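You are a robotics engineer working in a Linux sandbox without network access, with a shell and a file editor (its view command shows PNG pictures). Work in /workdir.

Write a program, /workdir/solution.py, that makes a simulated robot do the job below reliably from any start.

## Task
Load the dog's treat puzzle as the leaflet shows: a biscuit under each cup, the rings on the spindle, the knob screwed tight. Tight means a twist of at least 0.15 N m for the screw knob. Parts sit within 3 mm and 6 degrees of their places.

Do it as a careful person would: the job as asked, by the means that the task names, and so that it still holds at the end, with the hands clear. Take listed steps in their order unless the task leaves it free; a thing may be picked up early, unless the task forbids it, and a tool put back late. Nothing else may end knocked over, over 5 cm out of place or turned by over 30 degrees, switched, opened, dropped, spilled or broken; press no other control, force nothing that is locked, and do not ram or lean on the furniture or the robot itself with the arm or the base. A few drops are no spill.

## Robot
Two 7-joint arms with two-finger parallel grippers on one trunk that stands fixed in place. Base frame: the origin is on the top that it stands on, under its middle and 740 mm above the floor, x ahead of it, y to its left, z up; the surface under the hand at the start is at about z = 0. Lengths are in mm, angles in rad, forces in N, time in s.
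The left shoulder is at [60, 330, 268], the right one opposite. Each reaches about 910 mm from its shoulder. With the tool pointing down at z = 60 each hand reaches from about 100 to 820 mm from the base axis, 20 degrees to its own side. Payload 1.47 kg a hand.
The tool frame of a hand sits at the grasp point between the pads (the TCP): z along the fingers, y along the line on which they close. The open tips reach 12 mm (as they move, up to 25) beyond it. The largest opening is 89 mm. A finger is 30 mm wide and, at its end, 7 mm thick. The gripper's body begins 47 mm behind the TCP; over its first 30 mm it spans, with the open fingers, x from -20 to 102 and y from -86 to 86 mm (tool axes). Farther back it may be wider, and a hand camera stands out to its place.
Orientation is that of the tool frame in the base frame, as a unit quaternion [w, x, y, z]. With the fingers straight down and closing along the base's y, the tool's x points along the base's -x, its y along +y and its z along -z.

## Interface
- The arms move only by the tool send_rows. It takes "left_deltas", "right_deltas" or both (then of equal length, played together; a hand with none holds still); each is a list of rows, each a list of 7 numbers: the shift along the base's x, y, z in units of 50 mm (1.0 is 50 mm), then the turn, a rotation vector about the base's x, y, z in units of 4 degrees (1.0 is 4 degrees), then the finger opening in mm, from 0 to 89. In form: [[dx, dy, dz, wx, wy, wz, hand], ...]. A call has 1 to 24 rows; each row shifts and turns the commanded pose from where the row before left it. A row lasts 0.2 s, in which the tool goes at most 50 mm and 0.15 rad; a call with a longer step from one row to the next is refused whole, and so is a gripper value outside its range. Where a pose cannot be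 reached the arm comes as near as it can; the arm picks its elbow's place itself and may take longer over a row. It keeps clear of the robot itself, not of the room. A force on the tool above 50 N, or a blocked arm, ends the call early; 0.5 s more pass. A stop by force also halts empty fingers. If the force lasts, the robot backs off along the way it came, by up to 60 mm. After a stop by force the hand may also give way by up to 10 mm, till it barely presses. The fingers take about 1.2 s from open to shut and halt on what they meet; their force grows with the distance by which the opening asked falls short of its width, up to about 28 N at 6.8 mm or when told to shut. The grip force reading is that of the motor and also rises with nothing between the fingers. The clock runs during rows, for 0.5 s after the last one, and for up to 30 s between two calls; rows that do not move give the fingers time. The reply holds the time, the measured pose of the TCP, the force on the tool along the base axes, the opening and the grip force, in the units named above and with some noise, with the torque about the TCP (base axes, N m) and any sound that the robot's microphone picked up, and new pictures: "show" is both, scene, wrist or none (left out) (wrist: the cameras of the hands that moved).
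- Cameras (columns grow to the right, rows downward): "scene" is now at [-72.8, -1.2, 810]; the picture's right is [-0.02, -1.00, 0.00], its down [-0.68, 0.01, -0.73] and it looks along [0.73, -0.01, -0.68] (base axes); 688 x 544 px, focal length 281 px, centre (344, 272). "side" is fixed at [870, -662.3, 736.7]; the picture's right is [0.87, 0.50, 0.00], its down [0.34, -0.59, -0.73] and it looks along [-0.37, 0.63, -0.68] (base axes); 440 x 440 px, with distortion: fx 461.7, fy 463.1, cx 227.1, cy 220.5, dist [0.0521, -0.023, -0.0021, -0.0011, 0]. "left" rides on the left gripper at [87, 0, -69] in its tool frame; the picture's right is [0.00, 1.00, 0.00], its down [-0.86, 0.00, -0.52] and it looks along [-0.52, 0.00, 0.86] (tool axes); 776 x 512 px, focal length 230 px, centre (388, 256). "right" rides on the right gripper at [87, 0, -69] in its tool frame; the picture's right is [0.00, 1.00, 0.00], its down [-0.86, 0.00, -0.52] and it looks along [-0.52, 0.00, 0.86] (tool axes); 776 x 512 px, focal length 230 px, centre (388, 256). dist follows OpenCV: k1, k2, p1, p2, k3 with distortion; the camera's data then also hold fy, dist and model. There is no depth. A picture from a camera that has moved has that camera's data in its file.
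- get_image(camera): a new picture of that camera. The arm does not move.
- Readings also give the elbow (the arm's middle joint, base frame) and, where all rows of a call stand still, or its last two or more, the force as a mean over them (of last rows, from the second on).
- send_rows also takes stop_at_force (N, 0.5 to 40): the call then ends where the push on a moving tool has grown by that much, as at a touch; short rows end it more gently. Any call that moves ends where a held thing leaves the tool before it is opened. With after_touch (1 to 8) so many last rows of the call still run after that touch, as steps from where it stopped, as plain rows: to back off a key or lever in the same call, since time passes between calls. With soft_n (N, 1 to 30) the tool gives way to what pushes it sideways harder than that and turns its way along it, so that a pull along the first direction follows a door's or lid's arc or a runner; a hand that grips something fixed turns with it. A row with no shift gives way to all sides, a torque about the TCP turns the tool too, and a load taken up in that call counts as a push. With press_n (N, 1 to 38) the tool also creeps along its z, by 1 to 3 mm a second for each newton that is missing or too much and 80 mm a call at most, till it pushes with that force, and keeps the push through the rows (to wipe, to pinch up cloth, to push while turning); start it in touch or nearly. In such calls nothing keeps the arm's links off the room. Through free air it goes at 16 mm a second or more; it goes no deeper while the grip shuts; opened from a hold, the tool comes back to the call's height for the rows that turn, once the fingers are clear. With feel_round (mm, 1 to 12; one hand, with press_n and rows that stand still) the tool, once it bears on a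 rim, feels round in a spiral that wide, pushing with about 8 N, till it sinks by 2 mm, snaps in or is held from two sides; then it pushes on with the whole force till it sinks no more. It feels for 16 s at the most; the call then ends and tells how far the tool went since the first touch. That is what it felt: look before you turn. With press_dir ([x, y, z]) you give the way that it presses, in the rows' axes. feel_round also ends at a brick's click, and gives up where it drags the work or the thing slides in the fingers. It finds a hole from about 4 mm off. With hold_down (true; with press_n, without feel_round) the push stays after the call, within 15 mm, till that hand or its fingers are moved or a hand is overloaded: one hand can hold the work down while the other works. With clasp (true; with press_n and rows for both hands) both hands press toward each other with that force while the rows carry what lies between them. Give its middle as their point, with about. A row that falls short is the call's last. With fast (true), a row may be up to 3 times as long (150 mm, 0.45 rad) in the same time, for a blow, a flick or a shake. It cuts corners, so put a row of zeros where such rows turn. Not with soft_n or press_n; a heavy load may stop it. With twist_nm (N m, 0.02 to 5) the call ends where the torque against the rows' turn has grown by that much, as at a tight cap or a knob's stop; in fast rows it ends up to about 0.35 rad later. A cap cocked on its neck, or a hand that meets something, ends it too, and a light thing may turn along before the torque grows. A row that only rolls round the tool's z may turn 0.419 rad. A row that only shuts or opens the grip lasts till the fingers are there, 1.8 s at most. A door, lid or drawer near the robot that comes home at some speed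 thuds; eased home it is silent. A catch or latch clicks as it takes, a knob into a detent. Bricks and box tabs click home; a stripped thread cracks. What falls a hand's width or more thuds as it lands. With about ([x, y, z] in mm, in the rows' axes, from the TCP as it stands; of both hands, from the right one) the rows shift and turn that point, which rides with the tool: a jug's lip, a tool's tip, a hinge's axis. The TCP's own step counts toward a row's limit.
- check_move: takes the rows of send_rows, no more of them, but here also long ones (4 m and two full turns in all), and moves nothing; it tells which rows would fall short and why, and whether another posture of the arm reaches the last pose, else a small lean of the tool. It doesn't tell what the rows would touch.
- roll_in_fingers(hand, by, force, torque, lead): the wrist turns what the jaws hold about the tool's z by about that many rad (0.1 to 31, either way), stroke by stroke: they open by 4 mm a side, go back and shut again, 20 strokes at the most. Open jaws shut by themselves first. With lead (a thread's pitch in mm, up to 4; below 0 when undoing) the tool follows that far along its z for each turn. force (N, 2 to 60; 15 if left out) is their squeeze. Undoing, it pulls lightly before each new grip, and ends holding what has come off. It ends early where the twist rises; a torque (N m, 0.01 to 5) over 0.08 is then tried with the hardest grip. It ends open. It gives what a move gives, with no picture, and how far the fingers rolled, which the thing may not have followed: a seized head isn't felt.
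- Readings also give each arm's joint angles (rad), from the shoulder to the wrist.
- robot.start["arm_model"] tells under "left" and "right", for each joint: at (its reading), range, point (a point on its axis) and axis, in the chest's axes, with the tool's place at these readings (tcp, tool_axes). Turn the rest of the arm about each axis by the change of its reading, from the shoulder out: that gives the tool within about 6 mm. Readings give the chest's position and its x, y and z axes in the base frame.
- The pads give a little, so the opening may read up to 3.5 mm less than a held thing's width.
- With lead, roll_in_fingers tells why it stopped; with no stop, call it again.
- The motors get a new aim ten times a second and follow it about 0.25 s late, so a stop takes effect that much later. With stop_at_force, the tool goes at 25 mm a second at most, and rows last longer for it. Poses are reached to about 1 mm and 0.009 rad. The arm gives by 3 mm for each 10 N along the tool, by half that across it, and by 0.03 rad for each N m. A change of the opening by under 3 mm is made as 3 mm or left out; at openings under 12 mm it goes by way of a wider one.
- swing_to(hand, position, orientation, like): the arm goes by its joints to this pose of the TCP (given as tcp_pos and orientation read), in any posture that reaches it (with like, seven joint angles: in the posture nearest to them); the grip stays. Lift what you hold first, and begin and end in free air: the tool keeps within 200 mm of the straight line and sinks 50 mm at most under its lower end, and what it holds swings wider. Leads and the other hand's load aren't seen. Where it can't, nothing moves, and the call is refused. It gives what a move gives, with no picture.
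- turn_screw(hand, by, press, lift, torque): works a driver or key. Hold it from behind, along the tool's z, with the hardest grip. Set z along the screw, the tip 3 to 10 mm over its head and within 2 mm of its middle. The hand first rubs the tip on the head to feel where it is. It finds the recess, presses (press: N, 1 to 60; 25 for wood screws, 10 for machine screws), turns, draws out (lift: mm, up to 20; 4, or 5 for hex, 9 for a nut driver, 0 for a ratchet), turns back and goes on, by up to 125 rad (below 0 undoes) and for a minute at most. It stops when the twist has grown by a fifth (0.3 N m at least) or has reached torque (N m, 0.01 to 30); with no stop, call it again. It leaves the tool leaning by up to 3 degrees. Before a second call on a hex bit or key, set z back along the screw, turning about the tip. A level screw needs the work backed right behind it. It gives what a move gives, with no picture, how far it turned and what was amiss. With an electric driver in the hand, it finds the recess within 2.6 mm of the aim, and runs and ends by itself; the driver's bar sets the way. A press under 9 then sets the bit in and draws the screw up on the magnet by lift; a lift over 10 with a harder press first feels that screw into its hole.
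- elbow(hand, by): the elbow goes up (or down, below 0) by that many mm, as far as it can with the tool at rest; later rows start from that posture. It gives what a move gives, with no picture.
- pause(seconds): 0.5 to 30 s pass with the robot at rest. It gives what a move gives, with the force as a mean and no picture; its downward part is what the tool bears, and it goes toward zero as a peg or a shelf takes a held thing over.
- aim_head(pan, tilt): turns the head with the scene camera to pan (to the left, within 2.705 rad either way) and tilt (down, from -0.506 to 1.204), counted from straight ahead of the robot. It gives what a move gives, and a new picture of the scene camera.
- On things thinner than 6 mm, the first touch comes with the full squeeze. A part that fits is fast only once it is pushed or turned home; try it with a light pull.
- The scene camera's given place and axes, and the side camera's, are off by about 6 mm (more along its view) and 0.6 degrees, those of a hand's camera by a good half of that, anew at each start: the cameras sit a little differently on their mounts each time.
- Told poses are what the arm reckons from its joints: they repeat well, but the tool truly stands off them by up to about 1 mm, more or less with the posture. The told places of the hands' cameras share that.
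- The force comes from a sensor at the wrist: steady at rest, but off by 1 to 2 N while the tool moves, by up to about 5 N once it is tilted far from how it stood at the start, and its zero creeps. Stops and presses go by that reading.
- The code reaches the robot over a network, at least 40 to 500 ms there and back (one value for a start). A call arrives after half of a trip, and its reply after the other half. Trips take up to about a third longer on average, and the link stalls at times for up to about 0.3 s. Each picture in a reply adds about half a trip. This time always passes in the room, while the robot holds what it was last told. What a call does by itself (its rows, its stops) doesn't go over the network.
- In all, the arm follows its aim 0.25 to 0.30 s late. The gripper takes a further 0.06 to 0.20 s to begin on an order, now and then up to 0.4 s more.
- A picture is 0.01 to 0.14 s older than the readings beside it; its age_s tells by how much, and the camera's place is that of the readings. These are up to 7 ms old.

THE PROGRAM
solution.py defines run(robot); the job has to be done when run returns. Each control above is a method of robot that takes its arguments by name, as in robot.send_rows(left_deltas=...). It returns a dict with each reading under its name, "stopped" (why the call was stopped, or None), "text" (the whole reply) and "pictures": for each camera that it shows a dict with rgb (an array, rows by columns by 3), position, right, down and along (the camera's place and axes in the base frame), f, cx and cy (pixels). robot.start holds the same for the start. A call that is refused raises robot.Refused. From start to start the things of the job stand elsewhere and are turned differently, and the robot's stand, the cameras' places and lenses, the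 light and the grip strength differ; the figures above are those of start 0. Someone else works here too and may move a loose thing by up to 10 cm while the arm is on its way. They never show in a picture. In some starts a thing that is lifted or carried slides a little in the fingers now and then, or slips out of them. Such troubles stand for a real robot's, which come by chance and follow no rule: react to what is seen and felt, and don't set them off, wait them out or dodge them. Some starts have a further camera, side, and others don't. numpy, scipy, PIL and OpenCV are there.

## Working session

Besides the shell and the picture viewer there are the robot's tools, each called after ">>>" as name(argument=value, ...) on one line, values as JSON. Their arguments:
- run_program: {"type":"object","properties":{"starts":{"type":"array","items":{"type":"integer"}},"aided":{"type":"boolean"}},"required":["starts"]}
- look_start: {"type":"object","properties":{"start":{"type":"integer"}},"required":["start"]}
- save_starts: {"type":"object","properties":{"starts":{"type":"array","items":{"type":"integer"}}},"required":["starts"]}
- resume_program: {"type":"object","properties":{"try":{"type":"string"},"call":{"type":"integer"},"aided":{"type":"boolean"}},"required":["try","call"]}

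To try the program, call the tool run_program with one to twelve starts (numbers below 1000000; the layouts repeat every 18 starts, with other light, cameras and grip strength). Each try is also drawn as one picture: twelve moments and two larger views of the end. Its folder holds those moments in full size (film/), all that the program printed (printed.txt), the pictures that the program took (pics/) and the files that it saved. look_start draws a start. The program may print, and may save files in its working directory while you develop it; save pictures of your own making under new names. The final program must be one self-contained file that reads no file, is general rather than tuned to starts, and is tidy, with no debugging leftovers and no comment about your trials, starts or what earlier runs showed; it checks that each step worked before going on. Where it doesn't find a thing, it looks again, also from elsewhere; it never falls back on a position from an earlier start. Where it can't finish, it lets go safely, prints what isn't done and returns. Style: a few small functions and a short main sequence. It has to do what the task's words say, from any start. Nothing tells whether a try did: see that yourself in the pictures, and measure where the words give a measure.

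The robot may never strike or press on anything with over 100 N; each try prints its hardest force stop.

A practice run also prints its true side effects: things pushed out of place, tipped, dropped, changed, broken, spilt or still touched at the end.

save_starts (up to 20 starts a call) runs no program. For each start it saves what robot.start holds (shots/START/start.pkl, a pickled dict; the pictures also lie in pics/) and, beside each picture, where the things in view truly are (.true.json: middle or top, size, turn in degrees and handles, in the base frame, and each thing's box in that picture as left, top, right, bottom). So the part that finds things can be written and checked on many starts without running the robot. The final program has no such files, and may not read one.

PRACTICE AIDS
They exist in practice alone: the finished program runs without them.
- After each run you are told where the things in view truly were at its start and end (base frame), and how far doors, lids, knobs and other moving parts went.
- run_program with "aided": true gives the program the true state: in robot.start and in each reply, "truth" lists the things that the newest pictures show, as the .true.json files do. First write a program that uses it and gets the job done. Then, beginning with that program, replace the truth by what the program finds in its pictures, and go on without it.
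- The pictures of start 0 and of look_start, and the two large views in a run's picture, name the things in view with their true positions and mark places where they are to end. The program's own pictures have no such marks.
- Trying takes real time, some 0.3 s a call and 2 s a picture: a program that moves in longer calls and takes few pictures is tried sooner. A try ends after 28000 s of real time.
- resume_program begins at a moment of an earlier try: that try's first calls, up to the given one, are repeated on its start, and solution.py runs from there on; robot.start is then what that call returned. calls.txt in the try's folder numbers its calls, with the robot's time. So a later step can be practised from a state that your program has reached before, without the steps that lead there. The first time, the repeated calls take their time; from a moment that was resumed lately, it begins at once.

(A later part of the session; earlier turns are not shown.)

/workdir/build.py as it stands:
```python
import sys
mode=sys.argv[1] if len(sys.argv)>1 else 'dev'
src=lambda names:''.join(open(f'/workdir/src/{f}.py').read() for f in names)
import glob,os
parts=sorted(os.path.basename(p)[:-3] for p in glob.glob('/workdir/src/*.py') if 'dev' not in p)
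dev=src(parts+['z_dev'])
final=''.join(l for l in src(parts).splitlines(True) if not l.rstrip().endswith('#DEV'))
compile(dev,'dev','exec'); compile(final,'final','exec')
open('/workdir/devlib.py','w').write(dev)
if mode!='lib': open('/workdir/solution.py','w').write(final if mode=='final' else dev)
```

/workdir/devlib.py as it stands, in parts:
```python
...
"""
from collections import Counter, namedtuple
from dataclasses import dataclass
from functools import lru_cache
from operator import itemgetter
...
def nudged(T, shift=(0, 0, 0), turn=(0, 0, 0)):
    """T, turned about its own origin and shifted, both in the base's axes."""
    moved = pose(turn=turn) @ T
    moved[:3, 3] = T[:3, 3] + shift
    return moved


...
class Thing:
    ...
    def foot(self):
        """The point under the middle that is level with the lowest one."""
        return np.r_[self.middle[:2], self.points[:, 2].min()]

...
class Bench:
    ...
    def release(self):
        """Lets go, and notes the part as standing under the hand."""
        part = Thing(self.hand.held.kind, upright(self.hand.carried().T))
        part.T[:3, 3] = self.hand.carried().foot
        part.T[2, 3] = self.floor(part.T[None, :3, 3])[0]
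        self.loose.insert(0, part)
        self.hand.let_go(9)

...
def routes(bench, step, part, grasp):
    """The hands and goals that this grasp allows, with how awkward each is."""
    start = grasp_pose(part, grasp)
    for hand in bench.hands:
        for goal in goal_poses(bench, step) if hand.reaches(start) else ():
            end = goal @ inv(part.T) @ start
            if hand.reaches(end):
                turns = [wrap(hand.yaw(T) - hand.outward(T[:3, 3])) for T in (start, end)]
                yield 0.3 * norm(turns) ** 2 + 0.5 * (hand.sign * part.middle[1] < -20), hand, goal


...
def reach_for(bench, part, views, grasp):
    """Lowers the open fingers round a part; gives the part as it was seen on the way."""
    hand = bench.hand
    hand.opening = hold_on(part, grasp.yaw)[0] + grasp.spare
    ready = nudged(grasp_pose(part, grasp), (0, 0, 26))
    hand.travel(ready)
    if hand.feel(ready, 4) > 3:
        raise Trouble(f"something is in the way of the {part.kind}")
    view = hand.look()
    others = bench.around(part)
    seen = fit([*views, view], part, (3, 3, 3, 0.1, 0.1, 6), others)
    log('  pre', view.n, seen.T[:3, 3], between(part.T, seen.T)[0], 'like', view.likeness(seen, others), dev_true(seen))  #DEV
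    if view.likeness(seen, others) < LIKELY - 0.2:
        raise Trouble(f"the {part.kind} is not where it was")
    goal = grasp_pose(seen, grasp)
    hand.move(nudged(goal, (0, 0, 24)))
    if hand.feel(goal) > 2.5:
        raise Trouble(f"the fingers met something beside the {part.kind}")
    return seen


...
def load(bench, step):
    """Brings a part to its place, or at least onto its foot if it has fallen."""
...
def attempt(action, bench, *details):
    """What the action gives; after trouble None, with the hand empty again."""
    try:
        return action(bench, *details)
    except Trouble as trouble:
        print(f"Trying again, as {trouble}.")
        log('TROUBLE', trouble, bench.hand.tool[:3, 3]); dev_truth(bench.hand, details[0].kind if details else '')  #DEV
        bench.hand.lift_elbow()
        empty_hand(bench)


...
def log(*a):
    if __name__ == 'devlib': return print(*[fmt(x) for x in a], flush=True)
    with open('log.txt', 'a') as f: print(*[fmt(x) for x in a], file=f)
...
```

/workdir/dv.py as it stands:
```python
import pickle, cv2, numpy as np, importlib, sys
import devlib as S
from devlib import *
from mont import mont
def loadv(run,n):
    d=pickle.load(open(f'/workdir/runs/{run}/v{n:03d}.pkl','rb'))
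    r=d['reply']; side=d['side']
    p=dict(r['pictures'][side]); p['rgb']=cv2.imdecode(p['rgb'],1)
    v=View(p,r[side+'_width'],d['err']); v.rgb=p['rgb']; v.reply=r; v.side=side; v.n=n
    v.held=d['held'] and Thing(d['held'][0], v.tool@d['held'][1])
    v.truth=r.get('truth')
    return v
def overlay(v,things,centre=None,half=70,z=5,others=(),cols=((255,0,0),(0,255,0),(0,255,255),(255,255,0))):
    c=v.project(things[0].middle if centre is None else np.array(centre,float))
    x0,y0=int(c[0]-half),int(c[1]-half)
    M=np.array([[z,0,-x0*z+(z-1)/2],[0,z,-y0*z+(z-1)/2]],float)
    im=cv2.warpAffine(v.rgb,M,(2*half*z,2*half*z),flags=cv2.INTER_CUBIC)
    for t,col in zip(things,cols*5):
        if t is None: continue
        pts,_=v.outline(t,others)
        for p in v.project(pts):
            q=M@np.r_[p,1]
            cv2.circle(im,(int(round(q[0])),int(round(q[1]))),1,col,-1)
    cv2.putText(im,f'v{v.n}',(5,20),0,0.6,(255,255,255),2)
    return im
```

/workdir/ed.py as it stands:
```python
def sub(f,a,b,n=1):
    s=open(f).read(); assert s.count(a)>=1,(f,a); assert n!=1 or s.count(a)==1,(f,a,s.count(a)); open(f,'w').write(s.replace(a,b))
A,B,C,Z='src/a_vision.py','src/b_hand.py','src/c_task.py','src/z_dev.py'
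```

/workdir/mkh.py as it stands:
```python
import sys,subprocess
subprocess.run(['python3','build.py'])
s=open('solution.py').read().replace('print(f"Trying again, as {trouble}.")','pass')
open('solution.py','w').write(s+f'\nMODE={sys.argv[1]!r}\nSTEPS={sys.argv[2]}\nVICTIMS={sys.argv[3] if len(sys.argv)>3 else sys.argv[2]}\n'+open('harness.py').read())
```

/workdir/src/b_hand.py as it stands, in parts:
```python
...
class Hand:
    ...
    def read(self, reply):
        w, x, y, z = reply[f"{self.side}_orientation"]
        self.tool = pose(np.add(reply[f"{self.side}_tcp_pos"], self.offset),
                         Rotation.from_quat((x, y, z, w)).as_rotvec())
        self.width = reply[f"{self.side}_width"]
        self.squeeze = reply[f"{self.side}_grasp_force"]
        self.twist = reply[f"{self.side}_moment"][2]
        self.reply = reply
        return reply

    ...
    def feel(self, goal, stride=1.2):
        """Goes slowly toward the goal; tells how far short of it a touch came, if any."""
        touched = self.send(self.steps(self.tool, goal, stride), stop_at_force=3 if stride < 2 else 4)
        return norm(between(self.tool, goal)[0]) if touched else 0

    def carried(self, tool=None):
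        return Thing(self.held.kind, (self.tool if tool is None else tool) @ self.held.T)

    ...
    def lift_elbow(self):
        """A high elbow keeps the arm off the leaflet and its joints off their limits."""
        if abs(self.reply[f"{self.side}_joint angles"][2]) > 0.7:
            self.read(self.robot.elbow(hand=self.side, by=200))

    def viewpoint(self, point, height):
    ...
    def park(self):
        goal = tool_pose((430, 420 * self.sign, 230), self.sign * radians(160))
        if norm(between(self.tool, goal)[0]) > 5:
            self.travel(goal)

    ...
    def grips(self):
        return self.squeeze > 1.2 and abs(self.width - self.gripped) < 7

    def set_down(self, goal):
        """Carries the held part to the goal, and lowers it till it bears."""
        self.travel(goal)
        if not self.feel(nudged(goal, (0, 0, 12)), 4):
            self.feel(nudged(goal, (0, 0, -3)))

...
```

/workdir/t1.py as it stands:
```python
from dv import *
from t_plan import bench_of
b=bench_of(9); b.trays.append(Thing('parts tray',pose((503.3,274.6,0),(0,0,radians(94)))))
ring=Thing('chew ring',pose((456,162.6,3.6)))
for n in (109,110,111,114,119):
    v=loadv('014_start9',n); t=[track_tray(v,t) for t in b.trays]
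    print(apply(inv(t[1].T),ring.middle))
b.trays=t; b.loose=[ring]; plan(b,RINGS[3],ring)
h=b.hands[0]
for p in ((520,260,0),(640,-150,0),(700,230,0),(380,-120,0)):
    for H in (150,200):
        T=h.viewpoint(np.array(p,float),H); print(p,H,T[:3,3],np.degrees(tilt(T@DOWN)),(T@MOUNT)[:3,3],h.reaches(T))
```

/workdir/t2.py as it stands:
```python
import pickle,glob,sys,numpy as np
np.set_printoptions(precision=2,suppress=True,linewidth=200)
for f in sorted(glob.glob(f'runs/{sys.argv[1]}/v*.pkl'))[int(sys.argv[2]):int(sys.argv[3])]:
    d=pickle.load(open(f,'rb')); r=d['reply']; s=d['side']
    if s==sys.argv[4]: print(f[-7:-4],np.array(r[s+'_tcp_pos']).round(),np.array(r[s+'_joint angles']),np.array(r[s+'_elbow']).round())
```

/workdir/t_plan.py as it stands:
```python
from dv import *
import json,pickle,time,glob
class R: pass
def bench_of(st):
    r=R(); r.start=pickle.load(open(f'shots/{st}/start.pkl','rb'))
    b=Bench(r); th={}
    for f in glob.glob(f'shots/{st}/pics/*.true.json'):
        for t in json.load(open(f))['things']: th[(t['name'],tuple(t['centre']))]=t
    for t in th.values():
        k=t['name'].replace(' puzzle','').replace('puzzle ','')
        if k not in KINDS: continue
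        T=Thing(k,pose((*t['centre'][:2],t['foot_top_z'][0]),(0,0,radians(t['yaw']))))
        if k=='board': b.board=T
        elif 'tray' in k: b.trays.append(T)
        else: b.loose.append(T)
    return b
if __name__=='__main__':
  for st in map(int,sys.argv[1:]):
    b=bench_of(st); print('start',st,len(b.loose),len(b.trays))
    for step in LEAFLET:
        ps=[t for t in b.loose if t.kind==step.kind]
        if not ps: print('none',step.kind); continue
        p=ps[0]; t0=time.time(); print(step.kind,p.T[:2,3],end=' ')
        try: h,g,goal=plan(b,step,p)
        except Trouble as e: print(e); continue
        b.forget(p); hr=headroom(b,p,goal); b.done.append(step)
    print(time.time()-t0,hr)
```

```bash
cd /workdir; python3 t1.py 020_start12 152 170 left; grep -h "STEP" runs/01[67]_*/log.txt | sed 's/.*j1 (//; s/)//' | awk '{if($1>a||NR==1)a=$1; if($1<b||NR==1)b=$1; if($2>c||NR==1)c=$2; if($2<d||NR==1)d=$2} END{print b,a,d,c}'; python3 - <<'E'
import pickle
s=pickle.load(open('shots/12/start.pkl','rb'))
print([j['range'] for j in s['arm_model']['left']['joints']] if 'joints' in s['arm_model']['left'] else s['arm_model']['left'])
E
python3 t1.py 020_start5 60 140 left | head -40
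```

```text
   tray 109 treat tray [488.40 -355.30 0.00] 0.50 0.16
   tray 109 parts tray [504.70 276.70 0.00] 0.50 0.69
[-109.93   57.5     9.6 ]
   tray 110 treat tray [488.40 -355.30 0.00] 0.00 0.40
   tray 110 parts tray [504.70 276.70 0.00] 0.00 0.52
[-110.42   56.54    9.6 ]
   tray 111 treat tray [488.40 -359.50 0.00] 1.00 0.19
   tray 111 parts tray [504.70 276.70 0.00] 0.50 0.35
[-108.43   55.      9.6 ]
   tray 114 treat tray [487.00 -353.90 0.00] -0.50 0.17
   tray 114 parts tray [504.00 276.70 0.00] 0.00 0.72
[-110.47   55.84    9.6 ]
   tray 119 treat tray [487.70 -356.00 0.00] 0.50 0.18
   tray 119 parts tray [504.00 276.70 0.00] 0.50 0.71
[-109.98   56.8     9.6 ]
  plan 7.90 left [230.00 0.00] (15.00 7.00 0.00) gap 2.03 end 
(520, 260, 0) 150 [520. 260. 150.] 0.0 [605.61 246.97 218.6 ] True
(520, 260, 0) 200 [559.54 253.98 200.  ] 0.0 [645.16 240.95 268.6 ] True
(640, -150, 0) 150 [ 600.67 -117.45  150.  ] 15.000000000000018 [ 651.44 -159.46  238.68] True
(640, -150, 0) 200 [565.94 -88.71 200.  ] 29.999999999999964 [ 597.29 -114.65  302.71] True
(700, 230, 0) 150 [700. 230. 150.] 0.0 [785.56 216.63 218.6 ] True
(700, 230, 0) 200 [672.27 234.33 200.  ] 14.99999999999997 [737.37 224.16 288.68] True
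(380, -120, 0) 150 [ 380. -120.  150.] 0.0 [ 430.19 -190.58  218.6 ] True
(380, -120, 0) 200 [ 403.18 -152.6   200.  ] 0.0 [ 453.37 -223.17  268.6 ] True
-0.18 1.11 -0.02 1.16
{'at': [0.07365, 0.0836, 0.40335, 1.89351, -0.03613, 1.17112, -2.6522], 'range': [[-3.05433, 3.05433], [-2.02458, 2.05949], [-3.05433, 3.05433], [-0.05236, 3.15905], [-3.05433, 3.05433], [-1.65806, 3.10669], [-3.05433, 3.05433]], 'point': [[60.0, 330.0, 0.0], [60.0, 330.0, 0.0], [84.4, 328.2, 292.0], [130.9, 304.1, 288.0], [437.2, 143.9, 226.1], [437.2, 143.9, 226.1], [504.3, 108.2, 129.2]], 'axis': [[0.0, 0.0, -1.0], [0.0737, 0.9973, 0.0], [-0.0833, 0.0062, -0.9965], [0.4579, 0.8884, -0.0328], [-0.813, 0.4334, 0.3889], [0.4706, 0.8824, 0.0005], [-0.0005, -0.0003, 1.0]], 'slides': [False, False, False, False, False, False, False], 'tcp': [504.4, 108.2, -20.6], 'tool_axes': [[-1.0, 0.0004, -0.0005], [0.0004, 1.0, 0.0003], [0.0005, 0.0003, -1.0]]}
   tray 109 treat tray [488.40 -355.30 0.00] 0.50 0.16
   tray 109 parts tray [504.70 276.70 0.00] 0.50 0.69
[-109.93   57.5     9.6 ]
   tray 110 treat tray [488.40 -355.30 0.00] 0.00 0.40
   tray 110 parts tray [504.70 276.70 0.00] 0.00 0.52
[-110.42   56.54    9.6 ]
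   tray 111 treat tray [488.40 -359.50 0.00] 1.00 0.19
   tray 111 parts tray [504.70 276.70 0.00] 0.50 0.35
[-108.43   55.      9.6 ]
   tray 114 treat tray [487.00 -353.90 0.00] -0.50 0.17
   tray 114 parts tray [504.00 276.70 0.00] 0.00 0.72
[-110.47   55.84    9.6 ]
   tray 119 treat tray [487.70 -356.00 0.00] 0.50 0.18
   tray 119 parts tray [504.00 276.70 0.00] 0.50 0.71
[-109.98   56.8     9.6 ]
  plan 7.90 left [230.00 0.00] (15.00 7.00 0.00) gap 2.03 end 
(520, 260, 0) 150 [520. 260. 150.] 0.0 [605.61 246.97 218.6 ] True
(520, 260, 0) 200 [559.54 253.98 200.  ] 0.0 [645.16 240.95 268.6 ] True
(640, -150, 0) 150 [ 600.67 -117.45  150.  ] 15.000000000000018 [ 651.44 -159.46  238.68] True
(640, -150, 0) 200 [565.94 -88.71 200.  ] 29.999999999999964 [ 597.29 -114.65  302.71] True
(700, 230, 0) 150 [700. 230. 150.] 0.0 [785.56 216.63 218.6 ] True
(700, 230, 0) 200 [672.27 234.33 200.  ] 14.99999999999997 [737.37 224.16 288.68] True
(380, -120, 0) 150 [ 380. -120.  150.] 0.0 [ 430.19 -190.58  218.6 ] True
(380, -120, 0) 200 [ 403.18 -152.6   200.  ] 0.0 [ 453.37 -223.17  268.6 ] True
```

```bash
cd /workdir; python3 t2.py 020_start12 152 170 left; echo; python3 t2.py 020_start5 60 140 left | head -40; echo; python3 t2.py 019_start9 9 30 right
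```

```text
157 [508. 254.  87.] [ 0.06  0.17  0.11  2.28 -0.03  0.7   0.27] [161. 318. 548.]
158 [ 435. -162.  150.] [ 3.06 -0.94 -1.81  1.75 -1.13  1.05  0.64] [307. 298. 431.]
159 [575. 452. 151.] [ 2.28 -0.35 -2.45  1.92 -0.27  0.97  0.19] [175. 413. 530.]
160 [574. 362. 150.] [ 2.77 -0.25 -2.81  1.98 -0.1   0.93  0.07] [178. 358. 540.]
161 [569. 417.  57.] [ 2.13 -0.45 -2.41  2.29  1.62  0.36 -2.48] [176. 448. 516.]
162 [ 435. -163.  151.] [ 3.06 -0.97 -1.78  1.74 -1.15  1.09  0.64] [312. 299. 424.]
163 [515. 299. 151.] [ 2.23 -0.09 -2.15  2.21 -0.1   0.88  0.07] [129. 347. 557.]
164 [514. 209. 152.] [ 2.37 -0.18 -2.08  2.16 -0.2   0.9   0.16] [148. 351. 552.]
165 [514. 248.  86.] [ 2.32 -0.37 -2.11  2.23 -0.47  0.77 -0.53] [182. 396. 532.]

082 [476. 177.  85.] [ 0.64  0.14 -0.29  2.33  0.07  0.68  0.21] [143. 287. 551.]
083 [560. -63. 150.] [ 1.14  0.52 -0.55  1.73  0.4   0.72 -0.25] [162. 174. 500.]
084 [600.  -4. 151.] [ 0.94  0.7  -0.55  1.36  0.38  1.18 -0.21] [215. 166. 462.]
085 [604. -20. 150.] [ 1.03  0.56 -0.55  1.67  0.41  0.76 -0.26] [183. 177. 492.]
086 [556. -49. 151.] [ 1.03  0.65 -0.52  1.44  0.33  1.14 -0.19] [192. 160. 473.]
087 [482.  78. 150.] [ 1.14  0.2  -0.63  2.08  0.15  0.91 -0.11] [129. 253. 547.]
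088 [482. -12. 150.] [ 1.19  0.38 -0.57  1.85  0.24  1.   -0.16] [142. 202. 524.]
101 [488. 351. 152.] [ 0.58 -0.04 -0.62  2.31 -0.04  0.86  0.03] [102. 339. 563.]
102 [488. 260. 150.] [ 0.67 -0.02 -0.5   2.3  -0.01  0.86  0.01] [107. 325. 562.]
103 [488. 306.  87.] [ 0.59  0.11 -0.53  2.38  0.08  0.67  0.08] [139. 309. 554.]
104 [568.  75. 152.] [ 2.95 -0.53 -2.35  1.72 -0.42  1.06  0.27] [244. 328. 502.]
105 [569. -16. 150.] [ 3.06 -0.81 -2.16  1.46 -0.68  1.24  0.38] [294. 305. 450.]
106 [614.  29. 151.] [ 3.02 -0.86 -2.17  1.36 -0.71  1.29  0.37] [305. 317. 437.]
107 [525.  29. 151.] [ 2.99 -0.5  -2.29  1.8  -0.44  1.04  0.29] [234. 317. 509.]
108 [451. 134. 151.] [ 2.3   0.01 -1.84  2.28  0.02  0.86 -0.02] [105. 304. 561.]
109 [451.  44. 151.] [ 2.8  -0.26 -2.13  2.1  -0.27  0.92  0.2 ] [170. 321. 545.]
110 [449.  86.  60.] [ 2.72 -0.43 -2.26  2.24 -0.03  0.68  1.39] [216. 355. 521.]
111 [571.  74. 150.] [ 2.95 -0.54 -2.35  1.71 -0.43  1.06  0.27] [247. 328. 500.]
112 [570. -16. 151.] [ 3.05 -0.83 -2.12  1.44 -0.72  1.27  0.4 ] [298. 308. 445.]
113 [615.  28. 150.] [ 3.03 -0.84 -2.2   1.37 -0.69  1.27  0.37] [302. 315. 441.]
114 [525.  29. 150.] [ 3.   -0.49 -2.31  1.8  -0.41  1.03  0.27] [233. 316. 510.]
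115 [439. 121. 151.] [ 2.38  0.07 -1.88  2.3   0.08  0.86 -0.07] [ 92. 291. 561.]
116 [440.  32. 151.] [ 2.86 -0.25 -2.15  2.1  -0.26  0.93  0.19] [167. 315. 545.]
117 [485.  76. 151.] [ 2.83 -0.27 -2.25  2.06 -0.26  0.93  0.18] [176. 324. 542.]
118 [394.  77. 150.] [ 2.62  0.16 -1.99  2.35  0.19  0.86 -0.14] [ 62. 276. 561.]
119 [473.  54. 201.] [ 2.98 -0.16 -2.35  1.98 -0.13  1.05  0.1 ] [149. 307. 551.]
120 [440. 141. 150.] [ 2.64  0.08 -2.19  2.33  0.08  0.86 -0.06] [ 87. 296. 563.]
121 [439.  51. 150.] [ 2.73 -0.21 -2.06  2.15 -0.24  0.91  0.18] [156. 321. 550.]
122 [439.  96.  82.] [ 2.63 -0.32 -2.07  2.3  -0.43  0.72  0.09] [185. 347. 538.]
123 [570.  29. 114.] [ 3.05 -0.68 -2.35  1.64 -0.54  1.05  0.47] [276. 312. 472.]
124 [570.  28.  92.] [ 2.94 -0.83 -2.18  1.62 -0.74  1.1   0.57] [300. 334. 444.]
125 [570.  29.  92.] [ 2.94 -0.82 -2.18  1.64 -0.74  1.09  0.57] [299. 335. 446.]
126 [570.  74. 150.] [ 2.98 -0.53 -2.38  1.71 -0.41  1.07  0.27] [245. 324. 501.]
127 [571. -16. 151.] [ 3.06 -0.82 -2.15  1.45 -0.7   1.26  0.39] [296. 305. 448.]
128 [567. 393. 151.] [ 2.18 -0.34 -2.24  1.99 -0.33  0.96  0.22] [167. 411. 534.]
129 [567. 302. 151.] [ 2.45 -0.29 -2.34  2.   -0.26  0.94  0.18] [176. 378. 538.]
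130 [568. 347.  59.] [ 2.51 -0.46 -2.52  2.07 -0.39  0.73  0.15] [213. 404. 512.]
131 [494. -91. 151.] [ 3.06 -1.07 -1.76  1.48 -1.05  1.45  0.55] [325. 300. 400.]
132 [496.  -2. 151.] [ 2.98 -0.52 -2.2   1.82 -0.48  1.06  0.33] [237. 315. 507.]
133 [539. -47. 150.] [ 3.06 -0.86 -2.04  1.48 -0.78  1.28  0.44] [300. 303. 442.]

010 [ 560. -362.  201.] [ 0.78  0.2  -0.9   1.96  0.19  1.06 -0.13] [ 154. -295.  549.]
011 [ 522. -324.  150.] [ 0.86  0.11 -0.86  2.2   0.11  0.87 -0.08] [ 133. -306.  556.]
012 [ 522. -234.  150.] [ 0.92  0.14 -0.74  2.15  0.13  0.89 -0.1 ] [ 136. -288.  553.]
013 [ 523. -279.   67.] [ 0.82  0.32 -0.72  2.24  0.34  0.68 -0.22] [ 174. -258.  533.]
014 [ 563. -195.  149.] [ 2.94 -0.28 -2.64  1.97 -0.17  0.93  0.12] [ 188. -330.  537.]
015 [ 563. -105.  149.] [ 2.98 -0.42 -2.48  1.82 -0.3   1.    0.21] [ 221. -324.  518.]
016 [ 609. -150.  150.] [ 2.9  -0.53 -2.46  1.69 -0.37  1.05  0.23] [ 245. -342.  501.]
017 [ 518. -150.  149.] [ 2.96 -0.2  -2.56  2.08 -0.13  0.91  0.1 ] [ 163. -320.  547.]
018 [ 481. -219.  150.] [ 2.8   0.02 -2.55  2.3   0.02  0.85 -0.02] [ 106. -315.  562.]
019 [ 480. -129.  149.] [ 2.65 -0.15 -2.18  2.18 -0.16  0.89  0.12] [ 144. -326.  554.]
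020 [ 518. -160.  199.] [ 2.57 -0.15 -2.18  2.02 -0.14  1.03  0.1 ] [ 144. -333.  554.]
021 [ 470. -266.  150.] [ 2.45  0.11 -2.31  2.37  0.12  0.85 -0.09] [  86. -301.  563.]
022 [ 469. -176.  150.] [ 2.48  0.01 -2.12  2.29  0.01  0.86  0.  ] [ 108. -310.  561.]
023 [ 469. -212.   60.] [ 2.57 -0.23 -2.3   2.4  -0.29  0.61 -1.17] [ 165. -351.  546.]
024 [ 573. -146.   79.] [ 3.03 -0.49 -2.63  1.9  -0.32  0.83  0.1 ] [ 240. -325.  505.]
025 [ 572. -146.   68.] [ 2.93 -0.54 -2.53  1.92 -0.41  0.81  0.16] [ 249. -340.  498.]
026 [ 564. -195.  150.] [ 2.68 -0.35 -2.35  1.95 -0.3   0.96  0.21] [ 197. -356.  531.]
027 [ 563. -105.  150.] [ 2.86 -0.47 -2.33  1.81 -0.4   1.03  0.27] [ 230. -340.  512.]
028 [ 525. -374.  150.] [ 2.22 -0.12 -2.3   2.18 -0.12  0.87  0.09] [ 134. -362.  555.]
029 [ 526. -284.  150.] [ 2.36 -0.14 -2.24  2.17 -0.14  0.88  0.11] [ 141. -353.  553.]
030 [ 526. -329.   64.] [ 2.46 -0.32 -2.45  2.24 -0.34  0.68  1.03] [ 183. -387.  533.]
```

```bash
cd /workdir; python3 - <<'E'
from ed import *
sub(A,'''from collections import Counter, namedtuple
''','''from collections import Counter, namedtuple
from contextlib import suppress
''')
sub(B,'''        self.twist = reply[f"{self.side}_moment"][2]
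''','''        self.twist = reply[f"{self.side}_moment"][2]
        self.joints = np.array(reply[f"{self.side}_joint angles"])
''')
sub(B,'''        if abs(self.reply[f"{self.side}_joint angles"][2]) > 0.7:
            self.read(self.robot.elbow(hand=self.side, by=200))
''','''        if abs(self.joints[2]) > 0.7:
            self.read(self.robot.elbow(hand=self.side, by=200))

    def unwind(self):
        """Swings the shoulder back if it has turned over, since it then cannot reach across."""
        if abs(self.joints[0]) > 2:
            self.park()
            like = [self.joints[0] + self.joints[2], 0, 0, *self.joints[3:]]
            log('  unwind', self.joints, self.tool[:3, 3])  #DEV
            with suppress(self.robot.Refused):
                self.read(self.robot.swing_to(
                    hand=self.side, position=self.reply[f"{self.side}_tcp_pos"],
                    orientation=self.reply[f"{self.side}_orientation"], like=np.ravel(like).tolist()))
            log('  unwound', self.joints, self.tool[:3, 3], self.reply['stopped'])  #DEV
''')
sub(C,'''    hand = bench.hand
    if hand.held:
        if hand.grips():
            hand.set_down(hand.source @ inv(hand.held.T))
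        bench.release()
''','''    hand = bench.hand
    if hand.held and hand.grips():
        with suppress(Trouble):
            hand.set_down(hand.source @ inv(hand.held.T))
    if hand.held and hand.grips() and hand.carried().foot[2] > hand.source[2, 3] + 25:
        with suppress(Trouble):
            hand.feel(nudged(hand.tool, (0, 0, -hand.carried().foot[2])), 4)
    if hand.held:
        bench.release()
''')
sub(C,'''    """What the action gives; after trouble None, with the hand empty again."""
    try:
        return''','''    """What the action gives; after trouble None, with the hand empty again."""
    try:
        bench.hand.unwind()
        return''')
E
sed -n '/def park/,/def grip(/p' src/b_hand.py
```

```text
    def park(self):
        goal = tool_pose((430, 420 * self.sign, 230), self.sign * radians(160))
        if norm(between(self.tool, goal)[0]) > 5:
            self.travel(goal)

    def grip(self, width, soft=False):
```

```bash
cd /workdir; python3 - <<'E'
from ed import *
sub(C,'''    if hand.held and hand.grips():
        with suppress(Trouble):
            hand.set_down(hand.source @ inv(hand.held.T))
    if hand.held and hand.grips() and hand.carried().foot[2] > hand.source[2, 3] + 25:
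        with suppress(Trouble):
            hand.feel(nudged(hand.tool, (0, 0, -hand.carried().foot[2])), 4)
    if hand.held:
''','''    try:
        if hand.held and hand.grips():
            hand.set_down(hand.source @ inv(hand.held.T))
    except Trouble:
        if hand.grips():
            hand.feel(nudged(hand.tool, (0, 0, -hand.carried().foot[2])), 4)
    if hand.held:
''')
sub(C,'''        bench.hand.unwind()
''','''        for hand in bench.hands:
            hand.unwind()
''')
sub(B,'''            like = [self.joints[0] + self.joints[2], 0, 0, *self.joints[3:]]
''','''            like = np.r_[self.joints[0] + self.joints[2], 0, 0, self.joints[3:]].tolist()
''')
sub(B,"like=np.ravel(like).tolist()))","like=like))")
E
python3 mkh.py topple "[0,1,4,6]" "[0,4,6]"
```

```text
(no output)
```

>>> run_program(starts=[5], aided=true)

```text
start 5: the program ran to its end; ended at 628 s after 284 calls; force stops 0; side effects: none; picture: runs/021_start5/film.png
truly, at the start (base frame, mm): puzzle board middle [494.0, -46.0, 46.0], turned -158.0 degrees; marrow biscuit middle [589.0, -398.0, 14.0], turned 91.0 degrees; red puzzle cup middle [477.0, 176.0, 28.0], turned 85.0 degrees; marrow biscuit middle [588.0, -348.0, 14.0], turned 91.0 degrees; yellow puzzle cup middle [482.0, 241.0, 28.0], turned 105.0 degrees; marrow biscuit middle [587.0, -298.0, 14.0], turned 91.0 degrees; green puzzle cup middle [488.0, 306.0, 28.0], turned 70.0 degrees; marrow biscuit middle [587.0, -248.0, 14.0], turned 91.0 degrees; blue puzzle cup middle [491.0, 370.0, 28.0], turned 110.0 degrees; ring biscuit middle [516.0, -364.0, 10.0], turned 91.0 degrees; chew ring middle [554.0, 180.0, 10.0], turned 85.0 degrees; ring biscuit middle [515.0, -284.0, 10.0], turned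 91.0 degrees; chew ring middle [560.0, 262.0, 10.0], turned 85.0 degrees; screw knob middle [567.0, 348.0, 18.0], turned 85.0 degrees; leaflet middle [205.0, -23.0, 133.0], turned 92.0 degrees; treat tray middle [548.0, -324.0, 7.0], turned 91.0 degrees
truly, at the end (base frame, mm): puzzle board middle [494.0, -46.0, 46.0], turned -158.0 degrees; marrow biscuit middle [589.0, -398.0, 14.0], turned 91.0 degrees; red puzzle cup middle [601.0, -49.0, 45.0], turned 117.0 degrees; marrow biscuit middle [588.0, -348.0, 14.0], turned 91.0 degrees; yellow puzzle cup middle [483.0, 245.0, 28.0], turned 104.0 degrees; marrow biscuit middle [419.0, -121.0, 31.0], turned 128.0 degrees; green puzzle cup middle [569.0, 29.0, 45.0], turned -38.0 degrees; marrow biscuit middle [601.0, -48.0, 31.0], turned -153.0 degrees; blue puzzle cup middle [491.0, 370.0, 28.0], turned 110.0 degrees; ring biscuit middle [516.0, -364.0, 10.0], turned 91.0 degrees; chew ring middle [554.0, 180.0, 10.0], turned 85.0 degrees; ring biscuit middle [515.0, -284.0, 10.0], turned 91.0 degrees; chew ring middle [560.0, 262.0, 10.0], turned 85.0 degrees; screw knob middle [567.0, 348.0, 18.0], turned 85.0 degrees; treat tray middle [548.0, -324.0, 7.0], turned 91.0 degrees; parts tray middle [525.0, 271.0, 7.0], turned 85.0 degrees
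```

```bash
cd /workdir; grep -n "STEP\|TROUBLE\|DONE\|FAILED\|plan\|spot\|unw" runs/021_start5/log.txt | cut -c1-170
```

```text
34:STEP marrow biscuit (-98 42 20.60) 0 t 72.20 j1 (0.47 0.70)
37:  plan 0.31 right [230.00 0.00] (0.00 14.00 0.00) gap 14.28 end 
41:TROUBLE the marrow biscuit has slipped out [555.06 -118.24 66.07]
49:STEP marrow biscuit (-98 42 20.60) 1 t 124.70 j1 (0.47 0.98)
61:  plan 0.26 right [180.00 0.00] (0.00 14.00 0.00) gap 12.46 end 
76:DONE marrow biscuit
77:STEP marrow biscuit (98 42 20.60) 0 t 189.60 j1 (0.47 0.88)
80:  plan 0.31 right [180.00 0.00] (0.00 14.00 0.00) gap 11.20 end 
98:DONE marrow biscuit
99:STEP red cup (-98 42 20.60) 0 t 235.30 j1 (0.47 0.78)
102:  plan 0.14 left [175.00 0.00] (0.00 14.00 0.00) gap 16.50 end 
105:TROUBLE the red cup has slipped out [476.57 118.75 66.78]
107:  unwind [2.31 0.35 -2.60 2.34 0.20 1.11 -0.76] [431.27 419.95 229.58]
108:  unwound [-0.24 -0.29 -0.01 2.34 0.00 1.10 -0.59] [431.77 420.05 229.48] None
112:STEP red cup (-98 42 20.60) 1 t 307.40 j1 (0.38 0.37)
115:  plan 8.62 left [241.86 48.00] (10.00 14.00 0.00) gap 6.12 end -24.00
118:  spot 11.87 [485.00 168.08 38.65] 90.00
123:STEP red cup (-98 42 20.60) 2 t 367.40 j1 (0.56 0.37)
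126:  plan 10.12 left [97.33 -12.00] (5.00 7.00 0.00) gap 3.15 end 48.00
129:  spot 16.93 [440.00 84.80 36.03] 90.00
133:STEP red cup (-98 42 20.60) 3 t 425.00 j1 (0.80 0.37)
142:  plan 0.09 left [150.00 0.00] (0.00 14.00 0.00) gap 19.46 end 
156:DONE red cup
157:STEP green cup (-98 -42 20.60) 0 t 489.70 j1 (0.63 0.37)
160:  plan 0.12 left [185.00 0.00] (0.00 14.00 0.00) gap 17.27 end 
164:TROUBLE the green cup has slipped out [492.67 121.75 54.48]
166:  unwind [2.57 0.31 -2.84 2.34 0.11 1.10 -0.68] [431.17 419.35 229.98]
167:  unwound [-0.23 -0.30 -0.02 2.34 0.00 1.10 -0.59] [431.17 419.95 230.28] None
171:STEP green cup (-98 -42 20.60) 1 t 559.50 j1 (0.25 0.37)
179:  plan 0.35 left [130.00 0.00] (0.00 14.00 0.00) gap 11.16 end 
193:DONE green cup
```

```bash
cd /workdir; python3 mkh.py drop "list(range(13))" "[0,2,4,5,7,8,9,10,11,12]"
```

```text
(no output)
```

>>> run_program(starts=[1,7,14], aided=true)

```text
start 1: the program ran to its end; ended at 2581 s after 1305 calls; force stops 0; side effects: none; picture: runs/022_start1/film.png
truly, at the start (base frame, mm): puzzle board middle [483.0, -11.0, 46.0], turned -165.0 degrees; marrow biscuit middle [487.0, -419.0, 14.0], turned 75.0 degrees; red puzzle cup middle [450.0, 174.0, 28.0], turned 90.0 degrees; marrow biscuit middle [500.0, -371.0, 14.0], turned 75.0 degrees; yellow puzzle cup middle [450.0, 239.0, 28.0], turned 110.0 degrees; marrow biscuit middle [513.0, -322.0, 14.0], turned 75.0 degrees; green puzzle cup middle [450.0, 304.0, 28.0], turned 75.0 degrees; marrow biscuit middle [526.0, -274.0, 14.0], turned 75.0 degrees; blue puzzle cup middle [448.0, 368.0, 28.0], turned 115.0 degrees; ring biscuit middle [427.0, -366.0, 10.0], turned 75.0 degrees; chew ring middle [530.0, 168.0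, 10.0], turned 163.0 degrees; ring biscuit middle [448.0, -289.0, 10.0], turned 75.0 degrees; chew ring middle [526.0, 266.0, 10.0], turned 90.0 degrees; screw knob middle [526.0, 352.0, 18.0], turned 90.0 degrees; treat tray middle [468.0, -336.0, 7.0], turned 75.0 degrees; leaflet middle [189.0, -7.0, 133.0], turned 86.0 degrees
truly, at the end (base frame, mm): puzzle board middle [479.0, -11.0, 46.0], turned -165.0 degrees; marrow biscuit middle [483.0, -432.0, 14.0], turned 75.0 degrees; red puzzle cup middle [605.0, -92.0, 19.0], turned -14.0 degrees; marrow biscuit middle [487.0, -412.0, 14.0], turned 68.0 degrees; yellow puzzle cup middle [396.0, -77.0, 45.0], turned 105.0 degrees; marrow biscuit middle [396.0, -76.0, 31.0], turned 75.0 degrees; green puzzle cup middle [564.0, 55.0, 45.0], turned 75.0 degrees; marrow biscuit middle [585.0, -28.0, 31.0], turned -103.0 degrees; blue puzzle cup middle [321.0, 139.0, 21.0], turned -1.0 degrees; ring biscuit middle [480.0, -11.0, 57.0], turned 113.0 degrees; chew ring middle [480.0, -11.0, 45.0], turned 125.0 degrees; ring biscuit middle [480.0, -10.0, 33.0], turned 114.0 degrees; chew ring middle [480.0, -11.0, 69.0], turned -56.0 degrees; screw knob middle [479.0, -11.0, 99.0], turned 13.0 degrees; treat tray middle [468.0, -335.0, 7.0], turned 75.0 degrees; parts tray middle [490.0, 272.0, 7.0], turned 90.0 degrees
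FAILED marrow biscuit the marrow biscuit could not be put in its place
FAILED marrow biscuit the marrow biscuit could not be put in its place
FAILED red cup the red cup could not be put in its place
FAILED blue cup the blue cup could not be put in its place

start 7: the program ran to its end; ended at 1784 s after 922 calls; force stops 0; side effects: none; picture: runs/022_start7/film.png
truly, at the start (base frame, mm): puzzle board middle [548.0, -98.0, 46.0], turned -10.0 degrees; marrow biscuit middle [622.0, -475.0, 14.0], turned 88.0 degrees; red puzzle cup middle [511.0, 128.0, 28.0], turned 88.0 degrees; marrow biscuit middle [624.0, -425.0, 14.0], turned 88.0 degrees; yellow puzzle cup middle [513.0, 192.0, 28.0], turned 108.0 degrees; marrow biscuit middle [626.0, -375.0, 14.0], turned 88.0 degrees; green puzzle cup middle [515.0, 257.0, 28.0], turned 73.0 degrees; marrow biscuit middle [628.0, -326.0, 14.0], turned 88.0 degrees; blue puzzle cup middle [516.0, 321.0, 28.0], turned 113.0 degrees; ring biscuit middle [551.0, -438.0, 10.0], turned 88.0 degrees; chew ring middle [587.0, 135.0, 10.0], turned 88.0 degrees; ring biscuit middle [554.0, -358.0, 10.0], turned 88.0 degrees; chew ring middle [590.0, 217.0, 10.0], turned 88.0 degrees; screw knob middle [593.0, 303.0, 18.0], turned 88.0 degrees; leaflet middle [265.0, -87.0, 133.0], turned 90.0 degrees; parts tray middle [554.0, 224.0, 7.0], turned 88.0 degrees
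truly, at the end (base frame, mm): puzzle board middle [548.0, -98.0, 46.0], turned -10.0 degrees; marrow biscuit middle [460.0, -39.0, 31.0], turned -31.0 degrees; red puzzle cup middle [460.0, -39.0, 45.0], turned 116.0 degrees; marrow biscuit middle [707.0, -214.0, 10.0], turned -16.0 degrees; yellow puzzle cup middle [653.0, -74.0, 45.0], turned 80.0 degrees; marrow biscuit middle [446.0, -121.0, 31.0], turned -80.0 degrees; green puzzle cup middle [445.0, -122.0, 45.0], turned 50.0 degrees; marrow biscuit middle [653.0, -74.0, 31.0], turned 107.0 degrees; blue puzzle cup middle [635.0, -155.0, 45.0], turned 62.0 degrees; ring biscuit middle [548.0, -98.0, 57.0], turned 156.0 degrees; chew ring middle [549.0, -98.0, 45.0], turned 51.0 degrees; ring biscuit middle [549.0, -97.0, 33.0], turned 4.0 degrees; chew ring middle [549.0, -97.0, 69.0], turned 63.0 degrees; screw knob middle [587.0, 232.0, 18.0], turned 88.0 degrees; treat tray middle [585.0, -399.0, 7.0], turned 88.0 degrees; parts tray middle [554.0, 224.0, 7.0], turned 88.0 degrees
FAILED screw knob the screw knob could not be put in its place

start 14: the program ran to its end; ended at 2445 s after 1068 calls; force stops 0; side effects: none; picture: runs/022_start14/film.png
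truly, at the start (base frame, mm): puzzle board middle [546.0, -105.0, 46.0], turned -13.0 degrees; marrow biscuit middle [592.0, -464.0, 14.0], turned 109.0 degrees; red puzzle cup middle [500.0, 124.0, 28.0], turned 90.0 degrees; marrow biscuit middle [576.0, -416.0, 14.0], turned 109.0 degrees; yellow puzzle cup middle [500.0, 189.0, 28.0], turned 110.0 degrees; marrow biscuit middle [560.0, -369.0, 14.0], turned 109.0 degrees; green puzzle cup middle [500.0, 254.0, 28.0], turned 75.0 degrees; marrow biscuit middle [544.0, -322.0, 14.0], turned 109.0 degrees; blue puzzle cup middle [498.0, 318.0, 28.0], turned 115.0 degrees; ring biscuit middle [513.0, -454.0, 10.0], turned 109.0 degrees; chew ring middle [576.0, 134.0, 10.0], turned 90.0 degrees; ring biscuit middle [487.0, -378.0, 10.0], turned 109.0 degrees; chew ring middle [576.0, 216.0, 10.0], turned 90.0 degrees; screw knob middle [576.0, 302.0, 18.0], turned 90.0 degrees; leaflet middle [256.0, -140.0, 133.0], turned 91.0 degrees; treat tray middle [530.0, -405.0, 7.0], turned 109.0 degrees
truly, at the end (base frame, mm): puzzle board middle [546.0, -105.0, 46.0], turned -13.0 degrees; marrow biscuit middle [632.0, -168.0, 31.0], turned 156.0 degrees; red puzzle cup middle [442.0, 416.0, 19.0], turned 39.0 degrees; marrow biscuit middle [442.0, -124.0, 31.0], turned 118.0 degrees; yellow puzzle cup middle [650.0, -87.0, 45.0], turned 77.0 degrees; marrow biscuit middle [650.0, -88.0, 31.0], turned 171.0 degrees; green puzzle cup middle [441.0, -125.0, 45.0], turned 48.0 degrees; marrow biscuit middle [460.0, -43.0, 31.0], turned -102.0 degrees; blue puzzle cup middle [631.0, -167.0, 45.0], turned 59.0 degrees; ring biscuit middle [546.0, -105.0, 57.0], turned -163.0 degrees; chew ring middle [546.0, -105.0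, 45.0], turned 108.0 degrees; ring biscuit middle [546.0, -106.0, 33.0], turned 152.0 degrees; chew ring middle [546.0, -105.0, 69.0], turned 65.0 degrees; screw knob middle [546.0, -105.0, 99.0], turned 166.0 degrees; treat tray middle [531.0, -412.0, 7.0], turned 109.0 degrees; parts tray middle [540.0, 222.0, 7.0], turned 90.0 degrees
truly, parts that move: iron heat dial turns from 0 (shut) to 270 (open) degrees: 0 at the start, 0 to 0 on the way, 0 at the end
FAILED red cup the red cup could not be put in its place
```

```bash
cd /workdir; grep -n "STEP\|TROUBLE\|DONE\|FAILED\|plan\|spot\|unw" runs/022_start1/log.txt | cut -c1-125 | awk '/STEP/{printf "\n%s %s %s #%s t%s |", $1,$2,$3,$7,$9; next}{ $1=$1; printf " %s;", $0}' | cut -c1-260 | head -70
```

```text
33:STEP marrow biscuit #0 t70.90 | 36: plan 0.22 right [215.00 0.00] (0.00 14.00 0.00) gap 14.54 end; 40:TROUBLE the marrow biscuit has slipped out [588.42 -26.03 80.25];
48:STEP marrow biscuit #1 t112.70 | 63: plan 0.08 right [195.00 0.00] (0.00 14.00 0.00) gap 22.45 end; 81:DONE marrow biscuit;
82:STEP marrow biscuit #0 t173.00 | 85: plan 0.25 right [215.00 0.00] (0.00 14.00 0.00) gap 14.68 end; 100:DONE marrow biscuit;
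101:STEP marrow biscuit #0 t217.90 | 104: plan 0.07 right [170.00 0.00] (0.00 14.00 0.00) gap 24.76 end; 108:TROUBLE the marrow biscuit has slipped out [518.92 -253.73 90.25];
116:STEP marrow biscuit #1 t261.60 | 126: plan 0.08 right [170.00 0.00] (0.00 14.00 0.00) gap 22.05 end; 129:TROUBLE the fingers met something beside the marrow biscuit [488.52 -412.63 49.45];
137:STEP marrow biscuit #2 t314.50 | 140: plan 0.08 right [170.00 0.00] (0.00 14.00 0.00) gap 21.45 end; 143:TROUBLE the fingers met something beside the marrow biscuit [487.82 -413.03 49.35];
151:STEP marrow biscuit #3 t347.00 | 154: plan 0.08 right [170.00 0.00] (0.00 14.00 0.00) gap 20.95 end; 157:TROUBLE the fingers met something beside the marrow biscuit [488.32 -412.43 49.35];
165:STEP marrow biscuit #4 t380.90 | 168: plan 0.08 right [170.00 0.00] (0.00 14.00 0.00) gap 21.76 end; 171:TROUBLE the fingers met something beside the marrow biscuit [487.72 -412.33 49.45];
179:STEP marrow biscuit #5 t413.40 | 182: plan 0.08 right [170.00 0.00] (0.00 14.00 0.00) gap 21.71 end; 185:TROUBLE the fingers met something beside the marrow biscuit [487.82 -412.33 49.45];
193:STEP marrow biscuit #6 t445.90 | 196: plan 0.08 right [170.00 0.00] (0.00 14.00 0.00) gap 21.55 end; 199:TROUBLE the fingers met something beside the marrow biscuit [488.12 -412.23 49.35];
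207:STEP marrow biscuit #7 t478.30 | 210: plan 0.08 right [170.00 0.00] (0.00 14.00 0.00) gap 21.52 end; 213:TROUBLE the fingers met something beside the marrow biscuit [488.72 -412.53 49.35]; 221:FAILED the marrow biscuit could not be put in its place;
222:STEP marrow biscuit #0 t510.70 | 225: plan 0.08 right [165.00 0.00] (0.00 14.00 0.00) gap 22.22 end; 228:TROUBLE the fingers met something beside the marrow biscuit [488.22 -411.93 49.45];
236:STEP marrow biscuit #1 t543.20 | 239: plan 0.08 right [165.00 0.00] (0.00 14.00 0.00) gap 22.17 end; 242:TROUBLE the fingers met something beside the marrow biscuit [489.12 -412.63 49.35];
250:STEP marrow biscuit #2 t577.80 | 253: plan 0.08 right [165.00 0.00] (0.00 14.00 0.00) gap 22.00 end; 256:TROUBLE the fingers met something beside the marrow biscuit [488.02 -412.03 49.45];
264:STEP marrow biscuit #3 t612.40 | 267: plan 0.08 right [165.00 0.00] (0.00 14.00 0.00) gap 22.55 end; 270:TROUBLE the fingers met something beside the marrow biscuit [487.92 -412.83 49.35];
278:STEP marrow biscuit #4 t646.90 | 281: plan 0.08 right [165.00 0.00] (0.00 14.00 0.00) gap 22.08 end; 284:TROUBLE the fingers met something beside the marrow biscuit [487.72 -412.33 49.25];
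292:STEP marrow biscuit #5 t683.00 | 295: plan 0.08 right [165.00 0.00] (0.00 14.00 0.00) gap 22.37 end; 298:TROUBLE the fingers met something beside the marrow biscuit [488.22 -412.63 49.65];
306:STEP marrow biscuit #6 t716.00 | 309: plan 0.08 right [165.00 0.00] (0.00 14.00 0.00) gap 21.94 end; 312:TROUBLE the fingers met something beside the marrow biscuit [488.12 -412.83 49.55];
320:STEP marrow biscuit #7 t749.40 | 323: plan 0.08 right [165.00 0.00] (0.00 14.00 0.00) gap 22.54 end; 326:TROUBLE the fingers met something beside the marrow biscuit [488.52 -412.83 49.35]; 334:FAILED the marrow biscuit could not be put in its place;
335:STEP red cup #0 t784.20 | 338: plan 0.13 left [145.00 0.00] (0.00 14.00 0.00) gap 16.21 end; 341:TROUBLE the red cup has slipped out [588.31 -25.04 112.21];
347:STEP red cup #1 t831.30 | 355: plan 14.44 left [-155.30 -24.00] (-10.00 14.00 0.00) gap 14.10 end 48.00; 358: spot 1.61 [605.00 455.95 28.26] 90.00;
363:STEP red cup #2 t907.50 | 374: plan 17.82 left [91.59 48.00] (10.00 14.00 0.00) gap 5.68 end -24.00; 377: spot 11.57 [455.00 164.60 41.60] 90.00;
382:STEP red cup #3 t982.10 | 393: plan 14.83 right [-88.16 -6.00] (-5.00 14.00 0.00) gap 12.69 end 48.00; 396: spot 16.03 [590.00 -138.12 27.58] -90.00;
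401:STEP red cup #4 t1068.30 | 403: plan 6.74 right [268.63 48.00] (10.00 14.00 0.00) gap 18.07 end -24.00; 406: spot 17.08 [500.00 -333.81 39.67] -90.00;
411:STEP red cup #5 t1122.20 | 420: plan 14.82 right [-88.45 -24.00] (-10.00 14.00 0.00) gap 9.69 end 48.00; 423: spot 16.03 [605.00 -140.50 27.56] -90.00;
428:STEP red cup #6 t1197.40 | 430: plan 6.79 right [268.20 48.00] (10.00 14.00 0.00) gap 21.40 end -24.00; 433: spot 16.30 [500.00 -332.47 37.16] -90.00;
438:STEP red cup #7 t1252.30 | 447: plan 15.04 right [-89.38 -24.00] (-5.00 14.00 0.00) gap 9.83 end 48.00; 450: spot 16.03 [605.00 -138.05 31.96] -90.00; 455:FAILED the red cup could not be put in its place;
456:STEP yellow cup #0 t1328.80 | 459: plan 0.24 left [190.00 0.00] (0.00 14.00 0.00) gap 16.03 end; 462:TROUBLE the yellow cup has slipped out [399.11 -76.44 122.51];
469:STEP yellow cup #1 t1379.00 | 482: plan 5.74 left [109.30 -12.00] (-10.00 14.00 0.00) gap 13.90 end 48.00; 485: spot 12.23 [470.00 213.84 28.15] 90.00;
490:STEP yellow cup #2 t1458.80 | 493: plan 0.15 left [185.00 0.00] (0.00 14.00 0.00) gap 30.43 end; 507:DONE yellow cup;
508:STEP green cup #0 t1502.40 | 511: plan 0.13 left [165.00 0.00] (0.00 14.00 0.00) gap 17.58 end; 525:DONE green cup;
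526:STEP blue cup #0 t1540.80 | 529: plan 0.08 left [190.00 0.00] (0.00 14.00 0.00) gap 26.16 end; 532:TROUBLE the blue cup has slipped out [385.31 42.26 101.81];
539:STEP blue cup #1 t1583.20 | 550: plan 2.16 right [-90.21 -18.00] (-5.00 14.00 0.00) gap 35.96 end 47.29; 553:TROUBLE the fingers met something beside the blue cup [322.72 152.67 53.85];
560:STEP blue cup #2 t1655.10 | 563: plan 14.22 left [92.65 -24.00] (-10.00 14.00 0.00) gap 13.04 end 48.00; 566:TROUBLE the fingers met something beside the blue cup [322.51 148.86 51.41];
573:STEP blue cup #3 t1716.20 | 575: plan 14.51 left [88.77 -18.00] (-5.00 14.00 0.00) gap 20.15 end 48.00; 578:TROUBLE the fingers met something beside the blue cup [322.11 147.16 51.61];
585:STEP blue cup #4 t1751.80 | 587: plan 14.63 left [87.85 -18.00] (-5.00 14.00 0.00) gap 20.25 end 48.00; 590:TROUBLE the fingers met something beside the blue cup [322.31 148.16 51.21];
597:STEP blue cup #5 t1787.70 | 599: plan 14.41 left [89.39 -18.00] (-5.00 14.00 0.00) gap 19.01 end 48.00; 602:TROUBLE the fingers met something beside the blue cup [321.01 148.06 52.81];
609:STEP blue cup #6 t1823.90 | 611: plan 14.37 left [88.93 -18.00] (-5.00 14.00 0.00) gap 19.37 end 48.00; 614:TROUBLE the fingers met something beside the blue cup [321.61 148.06 51.21];
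621:STEP blue cup #7 t1861.90 | 623: plan 14.55 left [87.58 -18.00] (-5.00 14.00 0.00) gap 20.06 end 48.00; 626:TROUBLE the fingers met something beside the blue cup [322.51 148.26 49.11]; 633:FAILED the blue cup could not be put in its place;
634:STEP ring biscuit #0 t1898.70 | 637: plan 0.10 right [190.00 0.00] (0.00 14.00 0.00) gap 17.83 end; 642:TROUBLE the ring biscuit has slipped out [483.62 -10.13 130.85];
651:STEP ring biscuit #1 t1953.30 | 657: plan 1.77 left [100.00 0.00] (10.00 14.00 0.00) gap 9.91 end; 675:DONE ring biscuit;
676:STEP chew ring #0 t2030.70 | 679: plan 2.30 left [120.00 0.00] (-10.00 14.00 0.00) gap 5.96 end; 683:TROUBLE the chew ring has slipped out [479.11 -1.44 130.71];
692:STEP chew ring #1 t2074.00 | 703: plan 0.44 left [190.00 0.00] (0.00 14.00 0.00) gap 11.39 end; 718:DONE chew ring;
719:STEP ring biscuit #0 t2137.50 | 722: plan 0.07 right [175.00 0.00] (0.00 14.00 0.00) gap 28.25 end; 726:TROUBLE the ring biscuit has slipped out [446.42 -245.83 131.85];
735:STEP ring biscuit #1 t2181.60 | 742: plan 0.07 right [175.00 0.00] (0.00 14.00 0.00) gap 27.27 end; 758:DONE ring biscuit;
759:STEP chew ring #0 t2245.70 | 762: plan 0.09 left [175.00 0.00] (0.00 14.00 0.00) gap 18.59 end; 766:TROUBLE the chew ring has slipped out [482.41 -9.94 131.01];
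775:STEP chew ring #1 t2293.60 | 782: plan 1.48 left [-118.72 -6.00] (5.00 14.00 0.00) gap 7.93 end 47.08; 786: spot 22.09 [498.36 198.51 21.94] 115.00; 787:TROUBLE the chew ring has slipped out [505.41 39.86 153.41];
796:STEP chew ring #2 t2350.50 | 798: plan 3.07 left [-119.84 -6.00] (10.00 14.00 0.00) gap 11.20 end 48.00; 803: spot 22.09 [499.88 195.26 29.63] 115.00;
808:STEP chew ring #3 t2412.10 | 811: plan 0.16 left [180.00 0.00] (0.00 14.00 0.00) gap 15.00 end; 833:DONE chew ring;
834:STEP screw knob #0 t2475.40 | 837: plan 0.08 left [180.00 0.00] (0.00 14.00 0.00) gap 20.71 end; 840:TROUBLE the screw knob has slipped out [480.11 -9.04 132.61];
848:STEP screw knob #1 t2518.80 | 857: plan 0.53 left [215.00 0.00] (0.00 14.00 0.00) gap 14.78 end; 874:DONE screw knob;
```

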